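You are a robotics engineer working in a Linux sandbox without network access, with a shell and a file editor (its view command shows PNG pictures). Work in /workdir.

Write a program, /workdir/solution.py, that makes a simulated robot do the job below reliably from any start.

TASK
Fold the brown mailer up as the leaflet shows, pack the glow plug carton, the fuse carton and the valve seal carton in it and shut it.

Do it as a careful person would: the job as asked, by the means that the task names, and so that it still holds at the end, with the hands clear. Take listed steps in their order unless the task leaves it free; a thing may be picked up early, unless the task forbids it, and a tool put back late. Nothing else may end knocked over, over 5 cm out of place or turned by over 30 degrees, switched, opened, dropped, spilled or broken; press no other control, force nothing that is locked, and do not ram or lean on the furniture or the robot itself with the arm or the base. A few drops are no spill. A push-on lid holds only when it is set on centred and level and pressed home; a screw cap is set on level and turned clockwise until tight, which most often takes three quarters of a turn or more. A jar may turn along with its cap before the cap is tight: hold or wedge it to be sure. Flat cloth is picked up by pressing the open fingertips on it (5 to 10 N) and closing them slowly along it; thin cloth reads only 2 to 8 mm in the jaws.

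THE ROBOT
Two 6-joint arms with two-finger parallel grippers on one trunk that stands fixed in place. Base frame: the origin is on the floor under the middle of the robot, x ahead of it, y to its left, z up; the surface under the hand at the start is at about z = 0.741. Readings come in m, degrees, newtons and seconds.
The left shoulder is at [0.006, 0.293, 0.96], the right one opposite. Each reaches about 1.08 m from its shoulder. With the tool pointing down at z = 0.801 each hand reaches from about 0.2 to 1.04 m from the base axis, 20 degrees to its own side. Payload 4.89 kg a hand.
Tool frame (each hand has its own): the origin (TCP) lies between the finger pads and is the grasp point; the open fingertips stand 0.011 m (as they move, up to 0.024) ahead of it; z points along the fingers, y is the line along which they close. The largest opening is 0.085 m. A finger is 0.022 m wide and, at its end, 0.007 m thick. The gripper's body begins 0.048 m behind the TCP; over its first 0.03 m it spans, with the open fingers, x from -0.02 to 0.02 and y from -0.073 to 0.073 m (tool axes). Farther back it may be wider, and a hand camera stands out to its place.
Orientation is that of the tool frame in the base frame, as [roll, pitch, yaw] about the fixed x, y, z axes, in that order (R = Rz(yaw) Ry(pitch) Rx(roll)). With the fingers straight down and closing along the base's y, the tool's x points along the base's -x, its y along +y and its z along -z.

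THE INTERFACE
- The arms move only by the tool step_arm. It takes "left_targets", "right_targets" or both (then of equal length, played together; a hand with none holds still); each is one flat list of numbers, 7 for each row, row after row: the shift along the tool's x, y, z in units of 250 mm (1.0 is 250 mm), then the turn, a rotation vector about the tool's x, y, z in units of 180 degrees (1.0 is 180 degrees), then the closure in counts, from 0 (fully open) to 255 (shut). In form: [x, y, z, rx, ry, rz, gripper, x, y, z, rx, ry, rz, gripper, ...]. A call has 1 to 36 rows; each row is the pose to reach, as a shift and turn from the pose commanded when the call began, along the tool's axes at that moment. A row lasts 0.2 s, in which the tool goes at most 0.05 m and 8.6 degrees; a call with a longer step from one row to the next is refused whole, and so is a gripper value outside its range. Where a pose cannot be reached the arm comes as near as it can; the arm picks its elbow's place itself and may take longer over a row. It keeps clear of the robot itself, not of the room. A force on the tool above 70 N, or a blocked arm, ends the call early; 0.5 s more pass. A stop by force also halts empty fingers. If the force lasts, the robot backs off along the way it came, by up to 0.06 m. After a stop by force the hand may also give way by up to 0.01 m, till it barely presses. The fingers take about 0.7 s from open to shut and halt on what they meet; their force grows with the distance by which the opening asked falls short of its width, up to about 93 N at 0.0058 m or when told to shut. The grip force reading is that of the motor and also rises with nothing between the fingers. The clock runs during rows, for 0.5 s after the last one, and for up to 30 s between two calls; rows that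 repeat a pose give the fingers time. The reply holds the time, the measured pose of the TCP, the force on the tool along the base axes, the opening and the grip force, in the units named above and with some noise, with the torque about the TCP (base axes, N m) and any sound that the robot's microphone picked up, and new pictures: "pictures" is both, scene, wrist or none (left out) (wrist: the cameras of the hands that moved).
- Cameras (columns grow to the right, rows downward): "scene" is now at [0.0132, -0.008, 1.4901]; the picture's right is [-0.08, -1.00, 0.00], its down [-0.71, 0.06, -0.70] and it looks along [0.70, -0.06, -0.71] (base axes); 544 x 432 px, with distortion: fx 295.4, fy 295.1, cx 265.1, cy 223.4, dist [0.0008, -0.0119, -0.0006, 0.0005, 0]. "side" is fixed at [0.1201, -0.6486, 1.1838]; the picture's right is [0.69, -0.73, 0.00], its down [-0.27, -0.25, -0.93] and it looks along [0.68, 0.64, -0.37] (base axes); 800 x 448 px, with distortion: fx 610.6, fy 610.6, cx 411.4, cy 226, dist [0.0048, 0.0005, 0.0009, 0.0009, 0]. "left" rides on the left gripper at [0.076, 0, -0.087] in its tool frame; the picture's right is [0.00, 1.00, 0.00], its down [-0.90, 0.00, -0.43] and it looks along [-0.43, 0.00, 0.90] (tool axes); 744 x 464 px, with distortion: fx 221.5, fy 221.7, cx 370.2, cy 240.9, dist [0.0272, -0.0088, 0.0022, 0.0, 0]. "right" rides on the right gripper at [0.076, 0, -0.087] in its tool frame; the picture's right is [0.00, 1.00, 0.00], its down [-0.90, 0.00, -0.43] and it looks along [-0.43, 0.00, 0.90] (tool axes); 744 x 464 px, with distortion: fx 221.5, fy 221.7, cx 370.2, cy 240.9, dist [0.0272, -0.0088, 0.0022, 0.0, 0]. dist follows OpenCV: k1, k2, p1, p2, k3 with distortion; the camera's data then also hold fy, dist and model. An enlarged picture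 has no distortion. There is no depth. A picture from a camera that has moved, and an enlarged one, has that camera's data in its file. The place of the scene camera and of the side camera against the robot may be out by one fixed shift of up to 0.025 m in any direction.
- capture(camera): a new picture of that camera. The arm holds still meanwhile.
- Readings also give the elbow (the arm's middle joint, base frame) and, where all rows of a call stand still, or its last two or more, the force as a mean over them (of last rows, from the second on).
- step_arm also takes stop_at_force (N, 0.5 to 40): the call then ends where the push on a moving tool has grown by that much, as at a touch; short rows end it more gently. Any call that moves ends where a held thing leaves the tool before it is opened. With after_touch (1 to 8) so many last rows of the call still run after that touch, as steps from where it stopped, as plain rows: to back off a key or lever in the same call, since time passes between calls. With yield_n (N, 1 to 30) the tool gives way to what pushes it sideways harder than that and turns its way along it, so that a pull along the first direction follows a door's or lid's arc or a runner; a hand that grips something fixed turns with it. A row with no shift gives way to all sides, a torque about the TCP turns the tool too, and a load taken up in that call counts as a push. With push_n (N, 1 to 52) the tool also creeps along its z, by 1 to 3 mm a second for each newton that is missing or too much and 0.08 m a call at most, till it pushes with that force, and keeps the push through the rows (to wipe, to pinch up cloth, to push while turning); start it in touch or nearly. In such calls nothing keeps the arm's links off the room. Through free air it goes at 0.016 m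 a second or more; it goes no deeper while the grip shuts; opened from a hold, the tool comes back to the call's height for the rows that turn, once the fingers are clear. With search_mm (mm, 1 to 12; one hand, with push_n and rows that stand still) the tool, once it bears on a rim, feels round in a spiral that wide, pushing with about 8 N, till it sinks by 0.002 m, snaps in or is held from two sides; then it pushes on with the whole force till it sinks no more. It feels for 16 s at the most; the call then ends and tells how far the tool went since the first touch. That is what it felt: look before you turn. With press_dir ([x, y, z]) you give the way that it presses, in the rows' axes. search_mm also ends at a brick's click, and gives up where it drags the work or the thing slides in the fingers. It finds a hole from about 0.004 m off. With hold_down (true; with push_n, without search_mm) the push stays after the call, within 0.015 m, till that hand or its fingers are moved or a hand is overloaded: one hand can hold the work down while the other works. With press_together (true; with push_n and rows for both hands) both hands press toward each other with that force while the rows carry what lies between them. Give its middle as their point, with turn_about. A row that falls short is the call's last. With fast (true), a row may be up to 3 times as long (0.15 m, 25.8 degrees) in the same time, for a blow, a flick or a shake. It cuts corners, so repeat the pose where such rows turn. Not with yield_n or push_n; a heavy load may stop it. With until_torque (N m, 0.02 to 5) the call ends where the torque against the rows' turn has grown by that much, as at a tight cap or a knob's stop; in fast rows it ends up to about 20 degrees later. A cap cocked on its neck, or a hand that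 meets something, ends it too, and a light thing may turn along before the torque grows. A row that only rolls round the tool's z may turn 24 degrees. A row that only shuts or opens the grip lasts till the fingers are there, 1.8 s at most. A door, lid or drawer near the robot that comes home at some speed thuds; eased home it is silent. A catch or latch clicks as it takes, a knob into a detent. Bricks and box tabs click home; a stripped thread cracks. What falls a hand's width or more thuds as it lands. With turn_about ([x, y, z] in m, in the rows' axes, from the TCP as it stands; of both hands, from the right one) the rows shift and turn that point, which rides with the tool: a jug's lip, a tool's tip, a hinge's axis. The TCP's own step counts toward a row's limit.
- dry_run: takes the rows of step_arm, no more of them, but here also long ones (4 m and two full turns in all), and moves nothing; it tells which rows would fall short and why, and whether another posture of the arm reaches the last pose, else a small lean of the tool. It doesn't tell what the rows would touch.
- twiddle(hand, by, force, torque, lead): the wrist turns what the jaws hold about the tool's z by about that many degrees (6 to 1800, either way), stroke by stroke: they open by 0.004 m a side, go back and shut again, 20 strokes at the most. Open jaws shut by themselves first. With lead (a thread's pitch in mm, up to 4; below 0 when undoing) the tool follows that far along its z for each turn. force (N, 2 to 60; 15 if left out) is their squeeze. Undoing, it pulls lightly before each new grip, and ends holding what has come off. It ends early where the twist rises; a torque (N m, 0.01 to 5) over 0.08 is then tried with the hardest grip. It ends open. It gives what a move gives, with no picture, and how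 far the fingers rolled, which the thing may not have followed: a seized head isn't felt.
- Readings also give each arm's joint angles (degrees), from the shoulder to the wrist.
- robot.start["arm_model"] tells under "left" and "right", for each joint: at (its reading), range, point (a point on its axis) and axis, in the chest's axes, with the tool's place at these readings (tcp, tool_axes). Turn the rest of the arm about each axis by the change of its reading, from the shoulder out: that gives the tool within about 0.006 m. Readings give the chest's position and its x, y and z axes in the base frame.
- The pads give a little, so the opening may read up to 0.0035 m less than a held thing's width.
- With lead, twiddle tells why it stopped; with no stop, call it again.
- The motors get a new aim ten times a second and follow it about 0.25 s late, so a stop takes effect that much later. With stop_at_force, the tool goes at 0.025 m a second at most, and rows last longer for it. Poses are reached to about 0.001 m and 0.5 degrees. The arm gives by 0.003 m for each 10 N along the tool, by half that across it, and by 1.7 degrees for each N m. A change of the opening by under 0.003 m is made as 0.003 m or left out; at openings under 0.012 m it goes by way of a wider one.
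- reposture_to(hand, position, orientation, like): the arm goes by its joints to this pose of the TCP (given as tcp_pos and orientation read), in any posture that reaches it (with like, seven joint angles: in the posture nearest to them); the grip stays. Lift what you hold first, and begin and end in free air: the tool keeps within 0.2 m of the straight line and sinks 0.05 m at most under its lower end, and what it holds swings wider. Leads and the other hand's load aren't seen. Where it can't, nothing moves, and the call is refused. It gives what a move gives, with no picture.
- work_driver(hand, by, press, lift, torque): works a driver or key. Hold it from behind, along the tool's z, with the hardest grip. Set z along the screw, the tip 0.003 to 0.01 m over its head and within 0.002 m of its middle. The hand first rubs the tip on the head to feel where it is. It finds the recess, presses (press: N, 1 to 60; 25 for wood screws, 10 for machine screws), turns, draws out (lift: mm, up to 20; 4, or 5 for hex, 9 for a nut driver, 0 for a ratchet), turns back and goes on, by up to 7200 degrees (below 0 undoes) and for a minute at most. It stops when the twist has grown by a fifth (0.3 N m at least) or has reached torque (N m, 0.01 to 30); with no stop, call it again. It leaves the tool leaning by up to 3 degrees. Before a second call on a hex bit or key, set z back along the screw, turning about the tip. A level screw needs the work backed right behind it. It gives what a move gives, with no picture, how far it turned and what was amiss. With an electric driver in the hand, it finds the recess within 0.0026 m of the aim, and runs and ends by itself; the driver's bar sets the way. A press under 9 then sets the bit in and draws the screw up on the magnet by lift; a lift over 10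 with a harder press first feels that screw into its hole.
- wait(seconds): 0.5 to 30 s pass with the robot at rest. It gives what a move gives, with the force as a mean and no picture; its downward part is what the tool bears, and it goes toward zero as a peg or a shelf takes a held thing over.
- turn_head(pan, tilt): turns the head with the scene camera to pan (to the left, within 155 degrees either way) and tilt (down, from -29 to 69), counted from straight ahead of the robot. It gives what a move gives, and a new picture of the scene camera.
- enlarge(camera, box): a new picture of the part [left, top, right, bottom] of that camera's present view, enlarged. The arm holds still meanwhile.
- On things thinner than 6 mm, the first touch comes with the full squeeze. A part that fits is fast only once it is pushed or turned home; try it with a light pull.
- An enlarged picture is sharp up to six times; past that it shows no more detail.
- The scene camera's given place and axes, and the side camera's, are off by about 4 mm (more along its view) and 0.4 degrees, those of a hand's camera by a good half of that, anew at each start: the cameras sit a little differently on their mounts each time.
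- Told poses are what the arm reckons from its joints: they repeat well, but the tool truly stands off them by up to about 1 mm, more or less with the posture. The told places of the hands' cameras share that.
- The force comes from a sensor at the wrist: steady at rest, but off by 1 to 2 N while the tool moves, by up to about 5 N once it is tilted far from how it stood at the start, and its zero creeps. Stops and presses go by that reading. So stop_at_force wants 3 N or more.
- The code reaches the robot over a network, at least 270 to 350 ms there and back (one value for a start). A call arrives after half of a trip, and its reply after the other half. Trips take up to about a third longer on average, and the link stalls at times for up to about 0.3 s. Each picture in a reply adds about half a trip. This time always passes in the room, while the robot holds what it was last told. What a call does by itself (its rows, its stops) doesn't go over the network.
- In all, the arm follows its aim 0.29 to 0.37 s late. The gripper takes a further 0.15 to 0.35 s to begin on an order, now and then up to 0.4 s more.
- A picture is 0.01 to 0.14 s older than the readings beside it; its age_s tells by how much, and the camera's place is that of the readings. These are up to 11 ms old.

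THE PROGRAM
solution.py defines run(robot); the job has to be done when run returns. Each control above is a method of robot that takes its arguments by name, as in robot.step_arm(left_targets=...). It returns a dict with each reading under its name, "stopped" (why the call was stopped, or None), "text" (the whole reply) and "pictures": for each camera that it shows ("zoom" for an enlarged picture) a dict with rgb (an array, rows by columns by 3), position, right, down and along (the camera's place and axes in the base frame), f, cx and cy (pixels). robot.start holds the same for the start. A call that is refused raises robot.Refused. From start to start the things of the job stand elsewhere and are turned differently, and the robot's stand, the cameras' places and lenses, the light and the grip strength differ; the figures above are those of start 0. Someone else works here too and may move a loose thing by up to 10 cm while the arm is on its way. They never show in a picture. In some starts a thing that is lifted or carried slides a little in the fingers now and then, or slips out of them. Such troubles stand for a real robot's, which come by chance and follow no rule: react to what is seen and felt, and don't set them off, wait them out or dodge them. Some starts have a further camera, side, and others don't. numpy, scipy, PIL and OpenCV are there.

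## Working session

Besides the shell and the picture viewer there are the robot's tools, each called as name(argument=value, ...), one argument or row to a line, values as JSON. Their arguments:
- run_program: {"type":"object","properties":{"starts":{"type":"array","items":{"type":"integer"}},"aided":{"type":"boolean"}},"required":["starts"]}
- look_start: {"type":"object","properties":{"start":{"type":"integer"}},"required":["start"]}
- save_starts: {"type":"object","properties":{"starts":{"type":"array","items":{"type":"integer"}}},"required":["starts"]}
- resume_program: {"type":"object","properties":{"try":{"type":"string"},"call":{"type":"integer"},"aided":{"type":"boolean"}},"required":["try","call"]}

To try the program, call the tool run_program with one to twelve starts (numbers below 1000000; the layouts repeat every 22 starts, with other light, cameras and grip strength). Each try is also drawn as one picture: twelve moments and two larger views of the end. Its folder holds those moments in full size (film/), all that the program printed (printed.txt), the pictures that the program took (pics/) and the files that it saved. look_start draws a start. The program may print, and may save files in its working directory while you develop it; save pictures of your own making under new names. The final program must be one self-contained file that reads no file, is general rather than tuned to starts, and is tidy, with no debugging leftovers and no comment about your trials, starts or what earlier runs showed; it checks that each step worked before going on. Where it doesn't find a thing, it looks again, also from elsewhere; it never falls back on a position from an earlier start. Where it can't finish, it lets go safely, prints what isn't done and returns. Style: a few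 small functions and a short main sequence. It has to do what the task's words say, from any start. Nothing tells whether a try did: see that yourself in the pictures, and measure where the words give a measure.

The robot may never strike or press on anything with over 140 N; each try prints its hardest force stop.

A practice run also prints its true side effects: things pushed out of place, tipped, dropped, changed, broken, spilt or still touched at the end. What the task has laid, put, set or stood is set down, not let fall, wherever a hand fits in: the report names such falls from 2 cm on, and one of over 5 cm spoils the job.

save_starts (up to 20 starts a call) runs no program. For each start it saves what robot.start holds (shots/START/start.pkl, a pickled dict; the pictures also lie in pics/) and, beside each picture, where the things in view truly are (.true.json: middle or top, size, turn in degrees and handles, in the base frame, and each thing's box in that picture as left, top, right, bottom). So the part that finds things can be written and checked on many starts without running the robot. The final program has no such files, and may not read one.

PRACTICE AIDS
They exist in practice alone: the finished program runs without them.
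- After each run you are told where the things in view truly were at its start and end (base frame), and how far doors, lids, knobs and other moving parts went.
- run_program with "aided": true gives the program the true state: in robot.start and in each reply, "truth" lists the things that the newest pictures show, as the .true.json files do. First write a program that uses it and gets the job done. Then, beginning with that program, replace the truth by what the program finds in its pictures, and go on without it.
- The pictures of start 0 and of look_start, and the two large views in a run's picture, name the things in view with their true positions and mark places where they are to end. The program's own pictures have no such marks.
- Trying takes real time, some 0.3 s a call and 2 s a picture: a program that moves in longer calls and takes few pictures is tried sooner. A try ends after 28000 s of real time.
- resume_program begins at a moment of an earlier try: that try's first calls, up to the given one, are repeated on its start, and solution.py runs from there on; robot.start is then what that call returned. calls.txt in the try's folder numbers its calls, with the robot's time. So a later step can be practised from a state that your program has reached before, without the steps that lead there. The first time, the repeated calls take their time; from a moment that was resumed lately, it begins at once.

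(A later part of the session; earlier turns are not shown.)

```bash
cd /workdir && sed -n 1,380p src/3steps.py
```

```text
# ---------------------------------------------------------------- holding and moving the mailer

def until(done, step, what, tries=3):
    """Repeat a step until its result is there."""
    for _ in range(tries):
        if done():
            return
        step()
    if not done():
        raise Unfinished(what)


def park(box, *hands):
    """Lift the hands clear, to where their cameras see the mailer."""
    view, ways = Frame(box.arms, (min(box.origin[0], 780), *box.origin[1:]), -90), {}
    for hand in hands:
        pose = view.tip(hand)
        rest = ((SIDE[hand] * 270, -50, 220), aim(15), pose[2])
        ways[hand] = [offset(pose, 0, 0, max(0, 170 - pose[0][2])), rest, rest, rest]
    view.move(ways)
    for hand in hands:
        box.arms.sync(hand)


def press(frame, force, poses, clear=140):
    """Bring the fingertips down on spots, given as poses, and bear on them."""
    poses = {hand: offset(pose, 0, 0, tip_radius(pose[1])) for hand, pose in poses.items()}
    frame.move({hand: [offset(pose, 0, 0, clear)] + [offset(pose, 0, 0, 12)] * 2
                for hand, pose in poses.items()})
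    for hand in poses:
        frame.arms.tare(hand)
    frame.move({hand: [offset(pose, 0, 0, -0.25 * force)] for hand, pose in poses.items()}, step=4)
    frame.arms.bear(force, *poses)


def feel(frame, hand, spot):
    """The height of the surface near a spot, by a light press on it."""
    pose = vec(*spot), aim(15)
    frame.go(hand, offset(pose, 0, 0, 130), *[offset(pose, 0, 0, 22)] * 2)
    frame.arms.tare(hand)
    if not frame.shift(hand, (0, 0, -40), step=2.5, stop_at_force=7):
        raise Unfinished("the mailer is not where it was seen")
    frame.arms.bear(8, hand)
    frame.arms.sync(hand)
    return frame.tip(hand)[0][2] - tip_radius(pose[1])


def release(box, *hands):
    box.move({hand: [offset(box.tip(hand), 0, 0, 30)] for hand in hands}, step=10)
    park(box, *hands)


def hold_rim(box, hand):
    """Bear on a finished side wall from outside, which leaves the opening free."""
    rim = (SIDE[hand] * 94, 20, 72), aim(58, 0, side=SIDE[hand])
    box.go(hand, offset(rim, SIDE[hand] * 70, 0, 50))
    press(box, 22, {hand: rim}, clear=25)
    box.look()


def let_go(box, *hands):
    """Set down what the hands hold, open them and draw them back along their fingers."""
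    arms = box.arms
    for hand in hands:
        if arms.holds(hand):
            box.shift(hand, (0, 0, -box.tip(hand)[0][2]), step=4, stop_at_force=4)
        if arms.gripped.pop(hand, 0) or arms.squeeze(hand) > 1.5:
            arms.jaws(hand, min(85, arms.opening(hand) + 15))
        (_, _, height), attitude, _ = box.tip(hand)
        if height < 200:
            box.shift(hand, -90 * attitude[:, 2], step=5, stop_at_force=30)
    park(box, *hands)


def grip_wall(box, hand, lift=0):
    """Take hold of a finished side wall; lifted a little, the mailer does not judder on the table."""
    side, attitude = SIDE[hand], aim(24)
    box.go(hand, ((side * 190, -60, 150), attitude, 30), ((side * 95, -60, 125), attitude, 30),
           ((side * 95, -40, 88), attitude, 30))
    box.go(hand, ((side * 95, -20, 45), attitude, 30), step=15)
    box.go(hand, ((side * 95, -20, 42), attitude, 2), step=0.6)
    if not 6 < box.arms.opening(hand) < 14:
        raise Unfinished(f"the {hand} wall is not in the jaws")
    box.shift(hand, (0, 0, lift), step=2)
    box.look()


def drop_wall(box, hand):
    box.arms.jaws(hand, 30)
    box.shift(hand, (0, -22, 50), step=20)
    box.shift(hand, (SIDE[hand] * 40, -40, 30))
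    park(box, hand)
    box.look()


def slide(box, hand, origin, yaw):
    """Move the mailer with the hand that holds it, lifted a little so that it neither catches nor judders."""
    pose = box.tip(hand)
    box.go(hand, offset(pose, 0, 0, 4), step=2)
    box.origin, box.yaw = origin, yaw
    box.go(hand, offset(pose, 0, 0, 4), offset(pose, 0, 0, 3), pose, step=10)


def move_mailer(box, hand, origin, yaw):
    grip_wall(box, hand)
    slide(box, hand, origin, yaw)
    drop_wall(box, hand)


def shove(box, hand, depth):
    """Slide the mailer by its front wall till the floor's middle is so far from the table's edge."""
    def pinch(angle, opening, out=0):
        spot = on_panel("front wall", (0, -95 - out, CARD / 2), {"front wall": angle})
        return spot, aim(90 - angle, -90, 0, SIDE[hand]), opening

    rest = box.folds["front wall"]
    held = max(rest + 3, 68)
    box.go(hand, pinch(rest, 40, 150), pinch(rest, 40, 50))
    box.go(hand, pinch(rest, 40), step=15)
    box.go(hand, pinch(held, 20), *[pinch(held, 1)] * 5)
    slide(box, hand, box.table.at((box.table.local(box.origin)[0], depth, 0)), box.table.yaw)
    box.go(hand, pinch(held, 1), *[pinch(held, 8)] * 4, *[pinch(rest, 40)] * 3)
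    box.go(hand, pinch(rest, 40, 50), step=15)
    park(box, hand)
    box.look()


# ---------------------------------------------------------------- bringing the blank to the table's edge

OVERHANG = 62
NOTCHES = vec((149, -58.5, 0), (149, 58.5, 0), (88, 226, 0))


def safe_depth(swing):
    """How far in a turned blank must lie: a panel that is wholly off the table catches on its edge."""
    depths = [-(vec(*outline) @ (-sin(swing), cos(swing))).max() for *_, outline in PANELS.values()]
    return max(OVERHANG + min(3 * abs(swing), 60), max(depths) + min(abs(swing), 20))


def route(box):
    """Places of the blank on its way: shifted to the work place, then turned square to the table's edge."""
    start = vec(*box.table.local(box.origin)[:2], box.swing())
    swings = np.linspace(start[2] - np.clip(start[2], -5, 5), 0, int(abs(start[2]) / 4) + 1)
    way = [vec(np.clip(start[0], -20, 20), safe_depth(swing), swing) for swing in swings]
    way[:1] = np.linspace(start, way[0], int(np.linalg.norm(way[0] - start) / 10) + 5)
    return [box.variant(box.table.at((u, v, 0)), start[2] - swing) for u, v, swing in way]


def in_notch(hand, place, notch, camera, clear=1, height=0):
    """Pose with one finger in a notch of the outline; for no notch, the fingertips pin the floor's middle."""
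    if not notch.any():
        attitude = aim(30, -35, side=SIDE[hand])
        return Frame(place.arms, place.origin, -90).pose((0, 0, height + tip_radius(attitude)), attitude)
    inward = place.local(vec(*ARM_BASE[hand], place.origin[2])) - notch
    along, outward = vec(cos(camera), sin(camera), 0), np.sign(notch)
    across, finger = outward * (1 - np.abs(along)), notch + (11 + clear) * outward
    lean = np.clip((np.linalg.norm(inward - 21 * across) - WRIST_REACH - 10) / max(4 * unit(inward) @ along, 1), 0, 20)
    height += 11 * sin(lean) + np.interp(place.table.local(place.at(finger))[1], (5, 15), (4, 2))
    attitude = turn(np.cross(UP, across), 5) @ aim(lean, camera, camera)
    return place.pose(finger - 41 * across + (0, 0, height), attitude, 60)


def stroke(places, notches):
    """How many of the places the fingers in these notches reach, whether both end pushing, and the hands' rolls."""
    best = 0, False, None
    for ahead in (0, 35):
        yaw = places[0].yaw + np.clip(places[-1].yaw - places[0].yaw, -ahead, ahead)
        cameras = [90 * round((22 * SIDE[hand] - 180 - yaw) / 90) for hand in HANDS]
        for count, (last, place) in enumerate(zip(places[:1] + places, places), 1):
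            left, right = map(in_notch, HANDS, (place, place), notches, cameras)
            pushing = ((place.local(last.at(notches)) - notches)[:, 1] * notches[:, 1] > -1).all()
            room = min(spare_reach("left", left) + 20, spare_reach("right", right) + 20,
                       wrist(left, 130)[1] - wrist(right, 130)[1] - 180)
            if room < 0 or not (pushing or notches[:, 1].prod() <= 0):
                break
            best = max(best, (count, pushing, cameras), key=lambda option: option[:2])
    return best


def plan_drag(box):
    """The longest stroke along the route with both hands in notches, or else a turn about a pinned floor."""
    swing = np.clip(box.swing(), -40, 40)
    pairs = [vec(NOTCHES[a] * (-side, 1, 1), NOTCHES[b] * (side, 1, 1))
             for a, b in ((1, 1), (0, 1), (1, 0), (0, 0), (0, 2), (2, 0)) for side in (1, -1)]
    levers = NOTCHES * [(side * np.sign(swing), 1, 1) for side in (1, -1, 1)]
    pivots = [np.outer(share, lever) for lever in levers for share in np.eye(2)]
    in_place = [box.variant(box.origin, angle) for angle in np.linspace(0, swing, 11)]
    for places, grips in (route(box), pairs), (in_place, pivots):
        count, _, cameras, notches = max(((*stroke(places, grip), grip) for grip in grips), key=lambda x: x[:2])
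        if count >= min(7, len(places)):
            return places[:count], notches, cameras
    raise Unfinished("the blank lies where the hands cannot move it")


def drag_blank(box):
    places, notches, cameras = plan_drag(box)

    def ways(*stops):
        return {hand: [in_notch(hand, place, notch, camera, *gaps) for place, *gaps in stops]
                for hand, notch, camera in zip(HANDS, notches, cameras)}

    def distance(place):
        return sum(np.linalg.norm(way[0][0] - box.arms.goal[hand][0]) for hand, way in ways((place, 1)).items())

    box.arms.move(ways((box, 6, 140), (box, 6, 20)))
    box.arms.move(ways((box, 6), (box, 1)), step=5)
    box.arms.move(ways(*[(place, 1) for place in places]), step=20, stop_at_force=30)
    box.become(min(places, key=distance))
    box.move({hand: [offset(box.tip(hand), *3 * np.sign(notch))] for hand, notch in zip(HANDS, notches)})
    release(box, *HANDS)
    box.look()


def lay_at_edge(box):
    """Lay the blank square to the table's edge with its front wall overhanging."""
    def done():
        u, v, _ = box.table.local(box.origin)
        return abs(u) < 35 and -6 < v - OVERHANG < 5 and abs(box.swing()) < 1.8
    until(done, lambda: drag_blank(box), "the blank is not at the table's edge", tries=14)


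# ---------------------------------------------------------------- front and back walls, ears, side flaps

def rocker(far, near, swing=0):
    """Left hand with one fingertip over the floor and one over the front wall, each at its height."""
    tilt = turn((cos(-135), sin(-135), 0), np.degrees(np.arcsin((near - far) / 86.5)))
    attitude = turn(UP, swing) @ tilt @ aim(50, -135, -135)
    return vec(-72, -35, CARD + tip_radius(attitude) + far) - 43.25 * attitude[:, 1], attitude, 80


def under_lid(angle, v=262, *attitude):
    spot = np.interp(angle, (45, 90), (45, 60)), v
    return behind("back wall", spot, {"back wall": angle}, aim(*attitude or (58, -22)))


def get_under_lid(box):
    """See-saw the blank on the table's edge, put a finger under its far end and pin the floor."""
    edge = box.variant(box.at((0, OVERHANG - box.table.local(box.origin)[1], 0)))
    start = under_lid(max(12.5, box.folds["back wall"] - 12))
    edge.move({"left": [rocker(120, 110), rocker(30, 10), rocker(30, 10)],
               "right": [offset(start, 145, 0, 110), offset(start, 145, 0, 8)]})
    box.arms.tare("left")
    flat = box.folds["back wall"] < 22
    if flat:
        edge.go("left", rocker(11, -13), step=3)
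    box.go("right", offset(start, 15, 0, 0), step=20)
    if flat:
        edge.go("left", rocker(2, -12), step=2)
    edge.go("left", rocker(-5, 3), rocker(-5, 3, 8), rocker(-5, 3, 16), step=4)
    box.go("right", start, step=8)
    edge.go("left", *[rocker(-5, 3, swing) for swing in (24, 32, 40)], rocker(-7, -7, 45), step=4)
    box.arms.bear(30, "left")


def fold_back_wall(box):
    if box.folds["back wall"] < 8:
        lay_at_edge(box)
    get_under_lid(box)
    keys = vec((95, 262, 58, -22, -90), (108, 240, 40, -10, -60), (120, 200, 22, 10, -30),
               (126, 150, 15, 20, -15), (130, 110, 15, 20, -15)).T

    def over(angle):
        return under_lid(angle, *[np.interp(angle, keys[0], key) for key in keys[1:]])

    box.sweep("right", over, max(14, box.folds["back wall"] - 12), 105, 22)
    box.sweep("right", over, 105, 148, 22)
    box.go("right", under_lid(133, 125, 15, 20, -15), under_lid(115, 150, 30, 0, -50),
           under_lid(95, 170, 55, 0), under_lid(62, 175, 60, 15), step=15)
    box.shift("right", (130, 0, 0))
    box.shift("left", (0, 0, 25), step=10)
    box.shift("left", (0, -30, 30))
    park(box, *HANDS)
    box.look({"back wall": 73, "lid": 0})


def fold_front_wall(box):
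    attitude = aim(48, -135, -135)

    def under(angle):
        return behind("front wall", (-50, -108), {"front wall": angle}, attitude)

    box.go("left", ((-50, -147, 110), attitude), ((-50, -147, 20), attitude))
    press(box, 32, {"right": ((45, 26, CARD), aim(6), 60)})
    box.go("left", ((-50, -147, -32), attitude), ((-50, -108, -32), attitude), step=12)
    box.sweep("left", under, -25, 148, 32)
    box.sweep("left", under, 148, 55, 9)
    box.shift("left", (-20, -20, 30))
    park(box, "left")
    release(box, "right")
    box.look({"front wall": 68})


def fold_ear(box, hand, end):
    side, name, angles = SIDE[hand], f"{hand} {end} ear", range(0, 151, 30)
    v, leans, towards = {"back": (80, (50, 50, 48, 45, 35, 25), (25, 5, -10, -18, -30, -50)),
                         "front": (-80, (50, 48, 45, 40, 25, 14), (-25, -10, 0, 10, 25, 60))}[end]

    def against(angle, gap=0):
        attitude = aim(np.interp(angle, angles, leans), np.interp(angle, angles, towards), side=side)
        return behind(name, (side * 137, v), {"front wall": 75, "back wall": 75, name: angle}, attitude, gap)

    start = against(0, 22)
    box.go(hand, offset(start, side * 45, 0, 130), offset(start, side * 45, 0, 10))
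    box.go(hand, start, step=20)
    box.sweep(hand, against, -6, 158, 26, step=8)
    box.sweep(hand, against, 158, 60, 8)
    box.shift(hand, (side * 45, 0, 80))


def fold_ears(box, hand):
    def open_ends():
        return [end for end in ("back", "front") if box.folds[f"{hand} {end} ear"] < 68]

    def step():
        for end in open_ends():
            fold_ear(box, hand, end)
        park(box, hand)
        box.look({hand + " back ear": 80, hand + " front ear": 80})
    until(lambda: not open_ends(), step, f"the {hand} ears are not folded in")


def crease_side(box, hand):
    """Lift a side flap by the corner that overhangs the table, so that it stays off the table."""
    side, name = SIDE[hand], hand + " outer wall"
    attitude = aim(50, -39, -70, side)

    def under(angle):
        return behind(name, (side * 152, -42), {name: angle}, attitude)

    start = ((side * 150, -42, -46), attitude)
    box.go(hand, offset(start, side * 30, -35, 140), offset(start, side * 30, -35, 35))
    box.go(hand, offset(start, side * 20, -22, 8), start, step=12)
    box.sweep(hand, under, -28, 90, 25)
    box.sweep(hand, under, 90, 30, 8)
    box.shift(hand, (side * 35, -36, 20))
    park(box, hand)
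    box.look({name: 41})


def prepare_side(box, hand):
    """Fold one side's ears in and raise its flap, while the other hand bears on the floor."""
    holder, side = OTHER[hand], SIDE[hand]
    until(lambda: 2 < box.table.local(box.at((side * 150, 0, 0)))[1] < 18, lambda: shove(box, holder, 10),
          f"the {hand} flap does not overhang the table")
    press(box, 28, {holder: ((-side * 38, 8, CARD), aim(15, 0, 0, -side), 30)})
    fold_ears(box, hand)
    until(lambda: box.folds[hand + " outer wall"] > 33, lambda: crease_side(box, hand), f"the {hand} flap lies flat")
    release(box, holder)
    box.look()


def prepare_sides(box):
    for hand in HANDS:
        prepare_side(box, hand)
    until(lambda: box.table.local(box.origin)[1] > 70, lambda: shove(box, "left", 95), "the mailer overhangs")


# ---------------------------------------------------------------- side walls

def draw_walls_up(box, hand):
    """Bear on one side's ears and pinch them together, which stands the front and back walls up."""
    side = SIDE[hand]

    def on_ears(share):
        return (side * (101 - 7 * share), 0, 67 - 13 * share), aim(0, 0, 0, side), 85 - 64 * share

    box.go(hand, offset(on_ears(0), 0, 0, 100), offset(on_ears(0), 0, 0, 18))
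    box.go(hand, on_ears(0), step=4)
    box.sweep(hand, on_ears, 0, 0.7, 6)


def roll_side(box, hand):
    """Stand a side flap up, bend it over the ears and swing its end down inside."""
    side, attitude = SIDE[hand], aim(28)

    def outside(angle):
        return (side * (143.3 + 143.7 * cos(angle)), 15, 143.7 * sin(angle) - 16.5), attitude, 62

    def over(angle):
        return ((side * (135.8 - 54 * sin(angle) + 1.5 * cos(angle)), 15, 75.5 + 54 * cos(angle) + 1.5 * sin(angle)),
```

```bash
cd /workdir && sed -n 380,710p src/3steps.py
```

```text
        return ((side * (135.8 - 54 * sin(angle) + 1.5 * cos(angle)), 15, 75.5 + 54 * cos(angle) + 1.5 * sin(angle)),
                attitude, 62)

    def inside(angle):
        radius = np.interp(angle, (0, 60, 85), (42, 58, 53))
        inner, outer = 91.6 - radius * cos(angle) - 1.5 * sin(angle), np.interp(angle, (15, 40), (112, 101))
        return (side * (inner + outer) / 2, 15, 75.5 - radius * sin(angle) + 1.5 * cos(angle)), attitude, outer - inner

    rest = box.folds[hand + " outer wall"] - 5
    box.go(hand, offset(outside(rest), side * 15, 0, 110), offset(outside(rest), side * 15, 0, -5))
    box.sweep(hand, outside, rest, 88, 14)
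    box.sweep(hand, over, 0, 90, 18)
    box.sweep(hand, inside, 0, 85, 17)


def latch_side(box, hand):
    """Pinch the double wall flat and press it down until both its tabs have clicked into their slots."""
    arms = box.arms
    latched = arms.clicks + 2

    def on_wall(height, opening):
        return (SIDE[hand] * 95, 15, height), aim(28), opening

    for _ in range(4):
        box.go(hand, on_wall(24, 9), *[on_wall(25, 0)] * 5)
        arms.jaws(hand, 9.3)
        arms.tare(hand)
        for height in range(11, -12, -4):
            box.go(hand, on_wall(height, 9.3), step=2)
            if arms.load(hand) > (35 if arms.clicks >= latched else 50):
                break
        box.go(hand, on_wall(15, 9.3), step=5)
        if arms.clicks >= latched:
            break
    opening = 24 if arms.clicks >= latched else 70
    box.go(hand, on_wall(17, 24), on_wall(30, opening), step=5)
    box.go(hand, on_wall(90, opening), step=15)
    park(box, hand)
    return arms.clicks >= latched


def close_side(box, hand):
    roll_side(box, hand)
    clicked = latch_side(box, hand)
    wall = {f"{hand} {part}": 90 for part in SIDE_PARTS}
    box.expect(wall, loose=False)
    box.expect({"front wall": 88, "back wall": 88})
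    box.look({hand + " outer wall": 90})
    if not clicked or box.folds[hand + " outer wall"] < 80:
        raise Unfinished(f"the {hand} wall is not locked")
    box.expect(wall, loose=False)
    box.locked.add(hand)


def close_right_side(box):
    draw_walls_up(box, "left")
    box.expect({"front wall": 83, "back wall": 85})
    box.look()
    close_side(box, "right")
    release(box, "left")
    box.look()


def close_left_side(box):
    grip_wall(box, "right")
    close_side(box, "left")
    drop_wall(box, "right")


def close_sides(box):
    if "right" not in box.locked:
        close_right_side(box)
    if "left" not in box.locked:
        close_left_side(box)


# ---------------------------------------------------------------- cartons

def astride(height, opening):
    return (0, 0, height), aim(15), min(opening, 85)


def draw_nearer(carton, line, hand, distance):
    """Hook the fingertips behind a far carton, with the camera on top, and draw it along the line toward the arm."""
    slant = carton.yaw - line.yaw
    tip = vec(0, 26 + 0.5 / np.max(np.abs([sin(slant), cos(slant)]) / carton.shape[:2]), 13)
    lean = np.clip(-spare_reach(hand, line.pose(tip, aim())) / 4, 30, 58)
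    hook, turning = (tip, aim(lean, -90, 80, -SIDE[hand])), ((0, -100 - distance, 200), aim(15, -90, 0, -SIDE[hand]))
    line.go(hand, turning, offset(hook, 0, -90, 130), offset(hook, 0, -20, 32))
    if not line.go(hand, offset(hook, 0, 0, 20), hook, step=5, stop_at_force=5) or line.tip(hand)[0][2] < 21:
        line.shift(hand, (0, -distance, 0), step=10, stop_at_force=8)
    line.shift(hand, (0, 0, 50), step=10)
    line.go(hand, turning)


def close_gently(arms, hand):
    """Close in by the jaws' smallest stroke till it falls short: asked for a millimetre less, they crush a carton."""
    free = arms.opening(hand)
    for start in (1.6, 1.95, 2.3) * 8:
        arms.move({hand: [(*arms.goal[hand][:2], free + extra) for extra in (6, start)]})
        before = arms.opening(hand)
        arms.jaws(hand, free - 0.4)
        free = min(free, arms.opening(hand))
        if arms.squeeze(hand) > 1.8 or 0.8 < before - arms.opening(hand) < 2.15:
            break
    arms.gripped[hand] = free


def take(carton, hand):
    """Look at a carton from close by, grip it and lift it. Tells whether it is held."""
    arms, planned = carton.arms, carton.variant(carton.origin)
    carton.go(hand, offset(astride(200, 85), 0, -35, 0), astride(60, 85), astride(60, 85))
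    seen = carton.look(hand)
    carton.yaw = planned.yaw + wrap(carton.yaw - planned.yaw, 180)
    if not seen or np.linalg.norm(carton.origin - planned.origin) > 15 or abs(carton.yaw - planned.yaw) > 20:
        return False
    width, _, height = carton.shape
    carton.go(hand, astride(height + 10, width + 20))
    if carton.go(hand, astride(7, width + 20), step=4, stop_at_force=5):
        return False
    carton.go(hand, astride(6, min(width + 5, 78.3)), step=0.15)
    close_gently(arms, hand)
    carton.shift(hand, (0, 0, 30), step=10)
    return arms.holds(hand) and arms.opening(hand) > width - 6


def carry(frame, hand, *way):
    for pose in way:
        if frame.arms.holds(hand):
            frame.go(hand, (*pose, frame.arms.goal[hand][2]), step=30)


def set_down(frame, hand, pose, nudge=0):
    """Lower the held carton, nudge it back, set it down and let go. Tells whether it was still held."""
    carry(frame, hand, offset(pose, 0, 0, 28))
    if not frame.arms.holds(hand):
        return False
    touched = frame.shift(hand, (0, 0, -24), step=3, stop_at_force=4)
    frame.go(hand, *[offset(frame.tip(hand), 0, v, 2 * touched) for v in (0, nudge)], step=2)
    frame.shift(hand, (0, 0, pose[0][2] - 2 - frame.tip(hand)[0][2]), step=3, stop_at_force=4)
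    frame.arms.jaws(hand, frame.arms.gripped.pop(hand) + 6)
    frame.shift(hand, -85 * pose[1][:, 2], step=20)
    return True


def crowding(carton, box, hand):
    """How far the knuckles or the camera of a hand astride the carton would reach past the tip of the lid's wing."""
    across = SIDE[hand] * box.local(carton.at([(0, -15, 0), (0, -100, 0)]))[:, 0]
    return max(0, *(150 + vec(80, 38) - across)) if box.locked else 0


def handle(carton, box, deliver):
    """One go at getting hold of a carton and delivering it; ends with a look at the result."""
    hand = "left" if carton.origin[1] > box.origin[1] else "right"
    outward = carton.origin[:2] - ARM_BASE[hand]
    line = Frame(box.arms, carton.origin, np.degrees(np.arctan2(outward[1], outward[0])) - 90)
    carton.become(min((carton.variant(carton.origin, turned) for turned in (0, 180)),
                      key=lambda grip: abs(wrap(grip.yaw - line.yaw)) + min(crowding(grip, box, hand), 70)))
    spare, overlap = spare_reach(hand, carton.pose(*astride(0, 85))), crowding(carton, box, hand)
    if overlap:
        move_mailer(box, OTHER[hand], box.at((-SIDE[hand] * (overlap + 12), 0, 0)), box.yaw)
    elif spare < -15:
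        draw_nearer(carton, line, hand, 15 - spare)
    elif take(carton, hand):
        deliver(hand)
    if hand in box.arms.gripped:
        let_go(box, hand)
    park(box, hand)
    look_for_cartons(box)


def clear_way(box):
    """Set aside the cartons that lie where the blank has to go, or that the raised lid would screen."""
    def gaps(points):
        swept = np.vstack([place.at(OUTLINE) for place in route(box)])
        return np.minimum(cdist(points, swept).min(axis=1), np.abs(box.table.local(points)[:, 0]) - 200)

    def in_way():
        return [carton for carton in box.cartons if gaps(carton.footprint()).min() < 18]

    def aside(carton, hand):
        others = [other.origin for other in box.cartons if other is not carton]
        spots = box.table.spots(80, 240, 20).reshape(-1, 3)
        spots = spots[np.linalg.norm(spots[:, :2] - ARM_BASE[hand], axis=1) < WRIST_REACH]
        room = np.min([gaps(spots) - carton.shape.max() / 2 - 35, cdist(spots, others).min(axis=1) - 115,
                       SIDE[hand] * box.table.local(spots)[:, 0] - 320], axis=0)
        spot = spots[np.argmax(10 * np.minimum(room, 0) - np.linalg.norm(spots - carton.origin, axis=1))]
        set_down(box.table, hand, (box.table.local(spot) + (0, 0, 6), aim(15)))

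    def step():
        carton = in_way()[0]
        handle(carton, box, lambda hand: aside(carton, hand))
    look_for_cartons(box)
    until(lambda: not in_way(), step, "a carton lies in the blank's way", tries=9)


def square_up(box, hand, width):
    """Push the slanting long carton round till it lies along the back wall."""
    start = vec(-34 * SIDE[hand], -28, CARD + 7), aim(3)
    park(box, hand)
    hold_rim(box, OTHER[hand])
    box.go(hand, offset(start, 0, 0, 110), offset(start, 0, 0, 35))
    box.go(hand, start, step=4, stop_at_force=5)
    for _ in range(3):
        if box.tip(hand)[0][1] < 37 - width:
            box.go(hand, ((12 * SIDE[hand], 45 - width, CARD + 7), aim(15)), step=4, stop_at_force=5)
    box.shift(hand, (0, -4, 0))
    box.shift(hand, (0, -20, 85), step=20)
    release(box, OTHER[hand])


def put_in(carton, box, hand):
    """The long carton goes to the back and the short ones in front of it; a twist keeps the knuckles off the walls."""
    side, (width, depth, _) = carton.side, carton.shape
    if side:
        room = 49.5 - box.cartons[0].shape[0]
        level, spot = aim(15), vec(side * (68 - width / 2), min(room - depth / 2, -8), CARD + 5 + width / 2 * sin(15))
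        twist = turn((0, 1, 0), -15 * side)
    else:
        level, spot = aim(15, 0, 0, SIDE[hand]), vec(-16 * SIDE[hand], 3.5, CARD + 6)
        twist = turn(UP, -41 * SIDE[hand]) @ turn((1, 0, 0), -5)
    beside = vec(SIDE[hand] * 240, -20, 36), level
    park(box, OTHER[hand])
    carry(box, hand, beside)
    box.look()
    carry(box, hand, offset(beside, 0, 0, 62), ((spot[0], -15, 98), level))
    if set_down(box, hand, (spot, twist @ level), 8 * abs(side)) and not side:
        square_up(box, hand, width)


def pack(box):
    look_for_cartons(box)
    for carton in box.cartons:
        until(lambda: carton.packed, lambda: handle(carton, box, lambda hand: put_in(carton, box, hand)),
              f"the {carton.name} carton is not packed", tries=9)


# ---------------------------------------------------------------- lid

def fold_tuck_flap(box):
    """Pinch the flap with the left hand and bend it forward."""
    def pinch(lid, flap, opening=1, out=0):
        folds = {"back wall": 90, "lid": lid, "tuck flap": flap}
        return on_panel("tuck flap", (-48, 257 + out, CARD / 2), folds), aim(lid + flap, -90, 180), opening

    rest = box.folds["lid"], box.folds["tuck flap"]
    box.go("left", ((-200, 0, 265), aim(0, 0, 180), 50), pinch(*rest, 50, 60))
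    box.go("left", pinch(*rest, 50), step=15)
    box.go("left", pinch(*rest))
    box.sweep("left", lambda k: pinch(*np.array(rest) * (1 - k) + vec(-32, 112) * k), 0, 1, 15)
    box.sweep("left", lambda k: pinch(-32 + 40 * k, 112 - 54 * k), 0, 1, 9)
    box.go("left", pinch(8, 58, 40))
    box.go("left", pinch(5, 58, 40, 70), step=15)
    park(box, "left")
    box.look({"tuck flap": 56})


def fold_wing(box, hand):
    """Sweep a wing inward with one finger while the other backs the lid."""
    side, attitude = SIDE[hand], aim(55, 0, 0, SIDE[hand])

    def around(angle, gap=0):
        off = 1.5 + 6.3 * sin(angle) + 3.25 * abs(cos(angle)) + gap
        v = 59.75 - 38 * sin(angle) + off * cos(angle)
        opening = np.interp(angle, (90, 130), (62, 58 - v))
        return (side * (87.2 + 38 * cos(angle) + off * sin(angle)), v + opening / 2, 108), attitude, opening

    start = around(0, 22)
    box.go(hand, offset(start, side * 70, 0, 110), offset(start, side * 70, 0, 30))
    box.go(hand, start, step=20)
    box.sweep(hand, around, 0, 168, 27, step=8)
    box.arms.robot.wait(seconds=1.5)
    box.go(hand, ((side * 58, 25, 108), attitude, 78), ((side * 125, 25, 118), attitude, 78), step=8)
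    box.shift(hand, (side * 40, 0, 40))
    park(box, hand)
    box.look({hand + " lid wing": 95})


def fold_lid_flaps(box):
    move_mailer(box, "left", box.table.at((box.table.origin[1] - 170, 100, 0)), -90)
    grip_wall(box, "right", lift=3.5)
    until(lambda: box.folds["tuck flap"] > 45, lambda: fold_tuck_flap(box), "the tuck flap is not folded")
    until(lambda: box.folds["left lid wing"] > 80, lambda: fold_wing(box, "left"), "the left wing is not folded")
    drop_wall(box, "right")
    grip_wall(box, "left", lift=3.5)
    until(lambda: box.folds["right lid wing"] > 80, lambda: fold_wing(box, "right"), "the right wing is not folded")
    drop_wall(box, "left")


def straddle(lid, flap, on_flap, on_lid):
    """Left hand with one fingertip on the flap and one on the lid, so far from the crease between them."""
    folds = {"back wall": 90, "lid": lid, "tuck flap": flap}
    near, far = on_panel("tuck flap", (5, 235.2 + on_flap, 0), folds), on_panel("lid", (5, 235.2 - on_lid, 0), folds)
    span = far - near
    return (near + far) / 2, aim(np.degrees(np.arctan2(span[2], span[1])), -90, 180), np.linalg.norm(span)


def shut_lid(box):
    """Keep the flap bent in while the lid comes down, then press the lid home."""
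    lid = max(0, box.folds["lid"] - 2)

    def above(height):
        return on_panel("lid", (5, 240 + height, 8), {"back wall": 90, "lid": lid}), aim(lid, -90, 180), 70

    box.go("left", ((-200, 0, 260), aim(0, 0, 180), 70), above(60))
    box.go("left", above(0), step=8)
    lid = min(lid, 30)
    box.go("left", straddle(lid, 100, 40, 16), straddle(lid, 112, 40, 22), step=4)
    box.sweep("left", lambda angle: straddle(angle, 112 + angle / 10, 40, 22 + angle / 6), lid, 60, 20)
    box.go("left", straddle(66, 100, 30, 30), straddle(70, 70, 30, 30), straddle(80, 35, 28, 30),
           straddle(90, 0, 25, 30), straddle(94, 0, 25, 30), step=4)
    release(box, "left")
    box.look({"lid": 91, "tuck flap": 90})


def shut(box):
    hold_rim(box, "right")
    until(lambda: min(box.folds["lid"], box.folds["tuck flap"]) > 72, lambda: shut_lid(box), "the lid is not shut")
    release(box, "right")
    box.look()
    height = feel(box, "left", (0, -40, 72))
    release(box, "left")
    if height > 72:
        raise Unfinished("the lid stands ajar")
```

run_program(
  starts=[300010,300011,300012,300013,300014,300015,300016,300017,300018,300019,300020,300021],
  aided=true,
)

```text
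start 300010: the program ran to its end; ended at 669 s after 318 calls; force stops 1, the hardest at 70 N; side effects: none; picture: runs/098_start300010/film.png
truly, at the start (base frame, m): brown mailer middle [0.732, -0.018, 0.734], turned -78.0 degrees; glow plug carton middle [0.792, 0.327, 0.741], turned 47.0 degrees; brown mailer inside top [0.736, -0.017, 0.735], turned -78.0 degrees; fuse carton middle [0.952, -0.18, 0.74], turned -32.0 degrees; valve seal carton middle [0.854, -0.315, 0.741], turned 163.0 degrees; brown mailer left front ear middle [0.619, 0.08, 0.734], turned to -0.0 degrees (shut 90.0, open 0.0); brown mailer left inner wall middle [0.687, 0.185, 0.734], turned to 0.0 degrees (shut 90.0, open 0.0); brown mailer left wall top middle [0.695, 0.149, 0.734], turned to 0.0 degrees (shut 90.0, open 0.0); brown mailer left outer wall middle [0.704, 0.112, 0.734], turned to -0.0 degrees (shut 90.0, open 0.0); brown mailer front wall middle [0.643, -0.037, 0.734], turned to 0.0 degrees (shut 90.0, open 0.0); brown mailer right front ear middle [0.67, -0.154, 0.734], turned to -0.0 degrees (shut 90.0, open 0.0); brown mailer left back ear middle [0.794, 0.119, 0.734], turned to 0.0 degrees (shut 90.0, open 0.0); brown mailer right wall top middle [0.769, -0.185, 0.734], turned to 0.0 degrees (shut 90.0, open 0.0); brown mailer right inner wall middle [0.777, -0.221, 0.734], turned to 0.0 degrees (shut 90.0, open 0.0); brown mailer right outer wall middle [0.761, -0.148, 0.734], turned to -0.0 degrees (shut 90.0, open 0.0); brown mailer back wall middle [0.821, 0.002, 0.734], turned to -0.0 degrees (shut 90.0, open 0.0)
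truly, at the end (base frame, m): brown mailer middle [0.67, -0.015, 0.734], turned -97.0 degrees; glow plug carton middle [0.792, 0.327, 0.741], turned 47.0 degrees; brown mailer inside top [0.674, -0.015, 0.735], turned -97.0 degrees; fuse carton middle [0.746, -0.363, 0.74], turned -93.0 degrees; valve seal carton middle [0.854, -0.315, 0.741], turned 163.0 degrees; brown mailer right inner wall middle [0.644, -0.219, 0.754], turned to 0.2 degrees (shut 90.0, open 0.0); brown mailer right lid wing middle [0.747, -0.138, 0.852], turned to 1.2 degrees (shut 90.0, open 0.0); brown mailer left inner wall middle [0.697, 0.19, 0.753], turned to 0.1 degrees (shut 90.0, open 0.0); brown mailer right wall top middle [0.648, -0.183, 0.747], turned to 0.4 degrees (shut 90.0, open 0.0); brown mailer left front ear middle [0.637, 0.093, 0.774], turned to 72.7 degrees (shut 90.0, open 0.0); brown mailer right front ear middle [0.608, -0.115, 0.773], turned to 60.2 degrees (shut 90.0, open 0.0); brown mailer left wall top middle [0.692, 0.154, 0.746], turned to 0.7 degrees (shut 90.0, open 0.0); brown mailer left lid wing middle [0.777, 0.085, 0.852], turned to -1.1 degrees (shut 90.0, open 0.0); brown mailer right back ear middle [0.699, -0.12, 0.772], turned to 77.8 degrees (shut 90.0, open 0.0); brown mailer right outer wall middle [0.653, -0.146, 0.74], turned to 10.1 degrees (shut 90.0, open 0.0); brown mailer left outer wall middle [0.687, 0.117, 0.74], turned to 9.7 degrees (shut 90.0, open 0.0)
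truly, parts that move: brown mailer left front ear turns from 90 (shut) to 0 (open) degrees: -0 at the start, -0 to 149.1 on the way, 72.7 at the end; brown mailer left inner wall turns from 90 (shut) to 0 (open) degrees: 0 at the start, 0 to 0.2 on the way, 0.1 at the end; brown mailer left wall top turns from 90 (shut) to 0 (open) degrees: 0 at the start, 0 to 1 on the way, 0.7 at the end; brown mailer left outer wall turns from 90 (shut) to 0 (open) degrees: -0 at the start, -0.7 to 89.6 on the way, 9.7 at the end; brown mailer front wall turns from 90 (shut) to 0 (open) degrees: 0 at the start, -3.8 to 133.2 on the way, 68.1 at the end; brown mailer right front ear turns from 90 (shut) to 0 (open) degrees: -0 at the start, -0 to 150.1 on the way, 60.2 at the end; brown mailer left back ear turns from 90 (shut) to 0 (open) degrees: 0 at the start, -21.6 to 152.2 on the way, 78.3 at the end; brown mailer right wall top turns from 90 (shut) to 0 (open) degrees: 0 at the start, 0 to 0.4 on the way, 0.4 at the end
Trying again, since the right wall is not locked.
Trying again, since a hand met something in its way.
Not done: folding the mailer, packing the cartons, shutting the mailer (the right wall is not locked).
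close_sides 318 [0.9 1.8 0.7] l=-5 tf=0 lfe=16 lbe=78 low=5 lwt=0 liw=0 llw=-4 row=3 rlw=0

start 300011: the program ran to its end; ended at 1045 s after 518 calls; force stops 0; side effects: none; picture: runs/098_start300011/film.png
truly, at the start (base frame, m): brown mailer middle [0.776, -0.209, 0.731], turned -97.0 degrees; glow plug carton middle [0.943, 0.173, 0.739], turned -61.0 degrees; brown mailer inside top [0.78, -0.21, 0.733], turned -97.0 degrees; fuse carton middle [0.907, -0.453, 0.738], turned 67.0 degrees; valve seal carton middle [0.917, -0.569, 0.738], turned 129.0 degrees; brown mailer right inner wall middle [0.751, -0.416, 0.731], turned to 0.0 degrees (shut 90.0, open 0.0); brown mailer right front ear middle [0.672, -0.318, 0.731], turned to -0.0 degrees (shut 90.0, open 0.0); brown mailer right wall top middle [0.755, -0.379, 0.731], turned to 0.0 degrees (shut 90.0, open 0.0); brown mailer right outer wall middle [0.76, -0.341, 0.731], turned to -0.0 degrees (shut 90.0, open 0.0); brown mailer left front ear middle [0.701, -0.079, 0.731], turned to -0.0 degrees (shut 90.0, open 0.0); brown mailer front wall middle [0.686, -0.198, 0.731], turned to 0.0 degrees (shut 90.0, open 0.0); brown mailer right back ear middle [0.85, -0.339, 0.731], turned to 0.0 degrees (shut 90.0, open 0.0); brown mailer left inner wall middle [0.801, -0.003, 0.731], turned to 0.0 degrees (shut 90.0, open 0.0); brown mailer left wall top middle [0.796, -0.04, 0.731], turned to 0.0 degrees (shut 90.0, open 0.0); brown mailer left outer wall middle [0.792, -0.077, 0.731], turned to -0.0 degrees (shut 90.0, open 0.0)
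truly, at the end (base frame, m): brown mailer middle [0.754, 0.161, 0.731], turned -90.0 degrees; glow plug carton middle [0.793, 0.174, 0.742], turned -90.0 degrees; brown mailer inside top [0.758, 0.161, 0.733], turned -90.0 degrees; fuse carton middle [0.755, 0.126, 0.741], turned 90.0 degrees; valve seal carton middle [0.749, 0.206, 0.741], turned -180.0 degrees; brown mailer left wall top middle [0.754, 0.256, 0.8], turned to 91.4 degrees (shut 90.0, open 0.0); brown mailer right wall top middle [0.755, 0.066, 0.801], turned to 88.8 degrees (shut 90.0, open 0.0); brown mailer left front ear middle [0.723, 0.256, 0.765], turned to 89.5 degrees (shut 90.0, open 0.0); brown mailer left outer wall middle [0.754, 0.26, 0.766], turned to 89.6 degrees (shut 90.0, open 0.0); brown mailer right front ear middle [0.723, 0.066, 0.765], turned to 89.5 degrees (shut 90.0, open 0.0); brown mailer right outer wall middle [0.755, 0.063, 0.766], turned to 89.6 degrees (shut 90.0, open 0.0); brown mailer left inner wall middle [0.754, 0.253, 0.766], turned to 88.0 degrees (shut 90.0, open 0.0); brown mailer left lid wing middle [0.756, 0.246, 0.773], turned to 96.0 degrees (shut 90.0, open 0.0); brown mailer right inner wall middle [0.755, 0.07, 0.767], turned to 90.6 degrees (shut 90.0, open 0.0); brown mailer right lid wing middle [0.756, 0.077, 0.773], turned to 95.8 degrees (shut 90.0, open 0.0); brown mailer left back ear middle [0.785, 0.256, 0.764], turned to 89.5 degrees (shut 90.0, open 0.0)
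truly, parts that move: brown mailer right inner wall turns from 90 (shut) to 0 (open) degrees: 0 at the start, 0 to 110.2 on the way, 90.6 at the end; brown mailer right front ear turns from 90 (shut) to 0 (open) degrees: -0 at the start, -0 to 151.7 on the way, 89.5 at the end; brown mailer right wall top turns from 90 (shut) to 0 (open) degrees: 0 at the start, 0 to 92.1 on the way, 88.8 at the end; brown mailer right outer wall turns from 90 (shut) to 0 (open) degrees: -0 at the start, -0 to 90.3 on the way, 89.6 at the end; brown mailer left front ear turns from 90 (shut) to 0 (open) degrees: -0 at the start, -0 to 150.3 on the way, 89.5 at the end; brown mailer front wall turns from 90 (shut) to 0 (open) degrees: 0 at the start, -3.6 to 134.1 on the way, 89.3 at the end; brown mailer right back ear turns from 90 (shut) to 0 (open) degrees: 0 at the start, -24.5 to 150.7 on the way, 89.5 at the end; brown mailer left inner wall turns from 90 (shut) to 0 (open) degrees: 0 at the start, 0 to 109.9 on the way, 88 at the end
shut 518 [1.7 1.2 0.7]

start 300012: the program ran to its end; ended at 1048 s after 529 calls; force stops 0; side effects: none; picture: runs/098_start300012/film.png
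truly, at the start (base frame, m): brown mailer middle [0.74, -0.03, 0.737], turned -93.0 degrees; glow plug carton middle [0.949, 0.365, 0.745], turned -24.0 degrees; brown mailer inside top [0.744, -0.03, 0.739], turned -93.0 degrees; fuse carton middle [0.952, -0.38, 0.743], turned -20.0 degrees; valve seal carton middle [1.042, -0.184, 0.745], turned 166.0 degrees; brown mailer left front ear middle [0.658, 0.095, 0.737], turned to -0.0 degrees (shut 90.0, open 0.0); brown mailer left inner wall middle [0.752, 0.178, 0.737], turned to 0.0 degrees (shut 90.0, open 0.0); brown mailer left wall top middle [0.75, 0.141, 0.737], turned to 0.0 degrees (shut 90.0, open 0.0); brown mailer right front ear middle [0.644, -0.145, 0.737], turned to -0.0 degrees (shut 90.0, open 0.0); brown mailer left outer wall middle [0.748, 0.103, 0.737], turned to -0.0 degrees (shut 90.0, open 0.0); brown mailer right inner wall middle [0.729, -0.237, 0.737], turned to 0.0 degrees (shut 90.0, open 0.0); brown mailer right wall top middle [0.731, -0.2, 0.737], turned to 0.0 degrees (shut 90.0, open 0.0); brown mailer right outer wall middle [0.733, -0.162, 0.737], turned to -0.0 degrees (shut 90.0, open 0.0); brown mailer front wall middle [0.65, -0.025, 0.737], turned to -0.0 degrees (shut 90.0, open 0.0); brown mailer left back ear middle [0.837, 0.085, 0.737], turned to 0.0 degrees (shut 90.0, open 0.0); brown mailer right back ear middle [0.823, -0.154, 0.737], turned to 0.0 degrees (shut 90.0, open 0.0)
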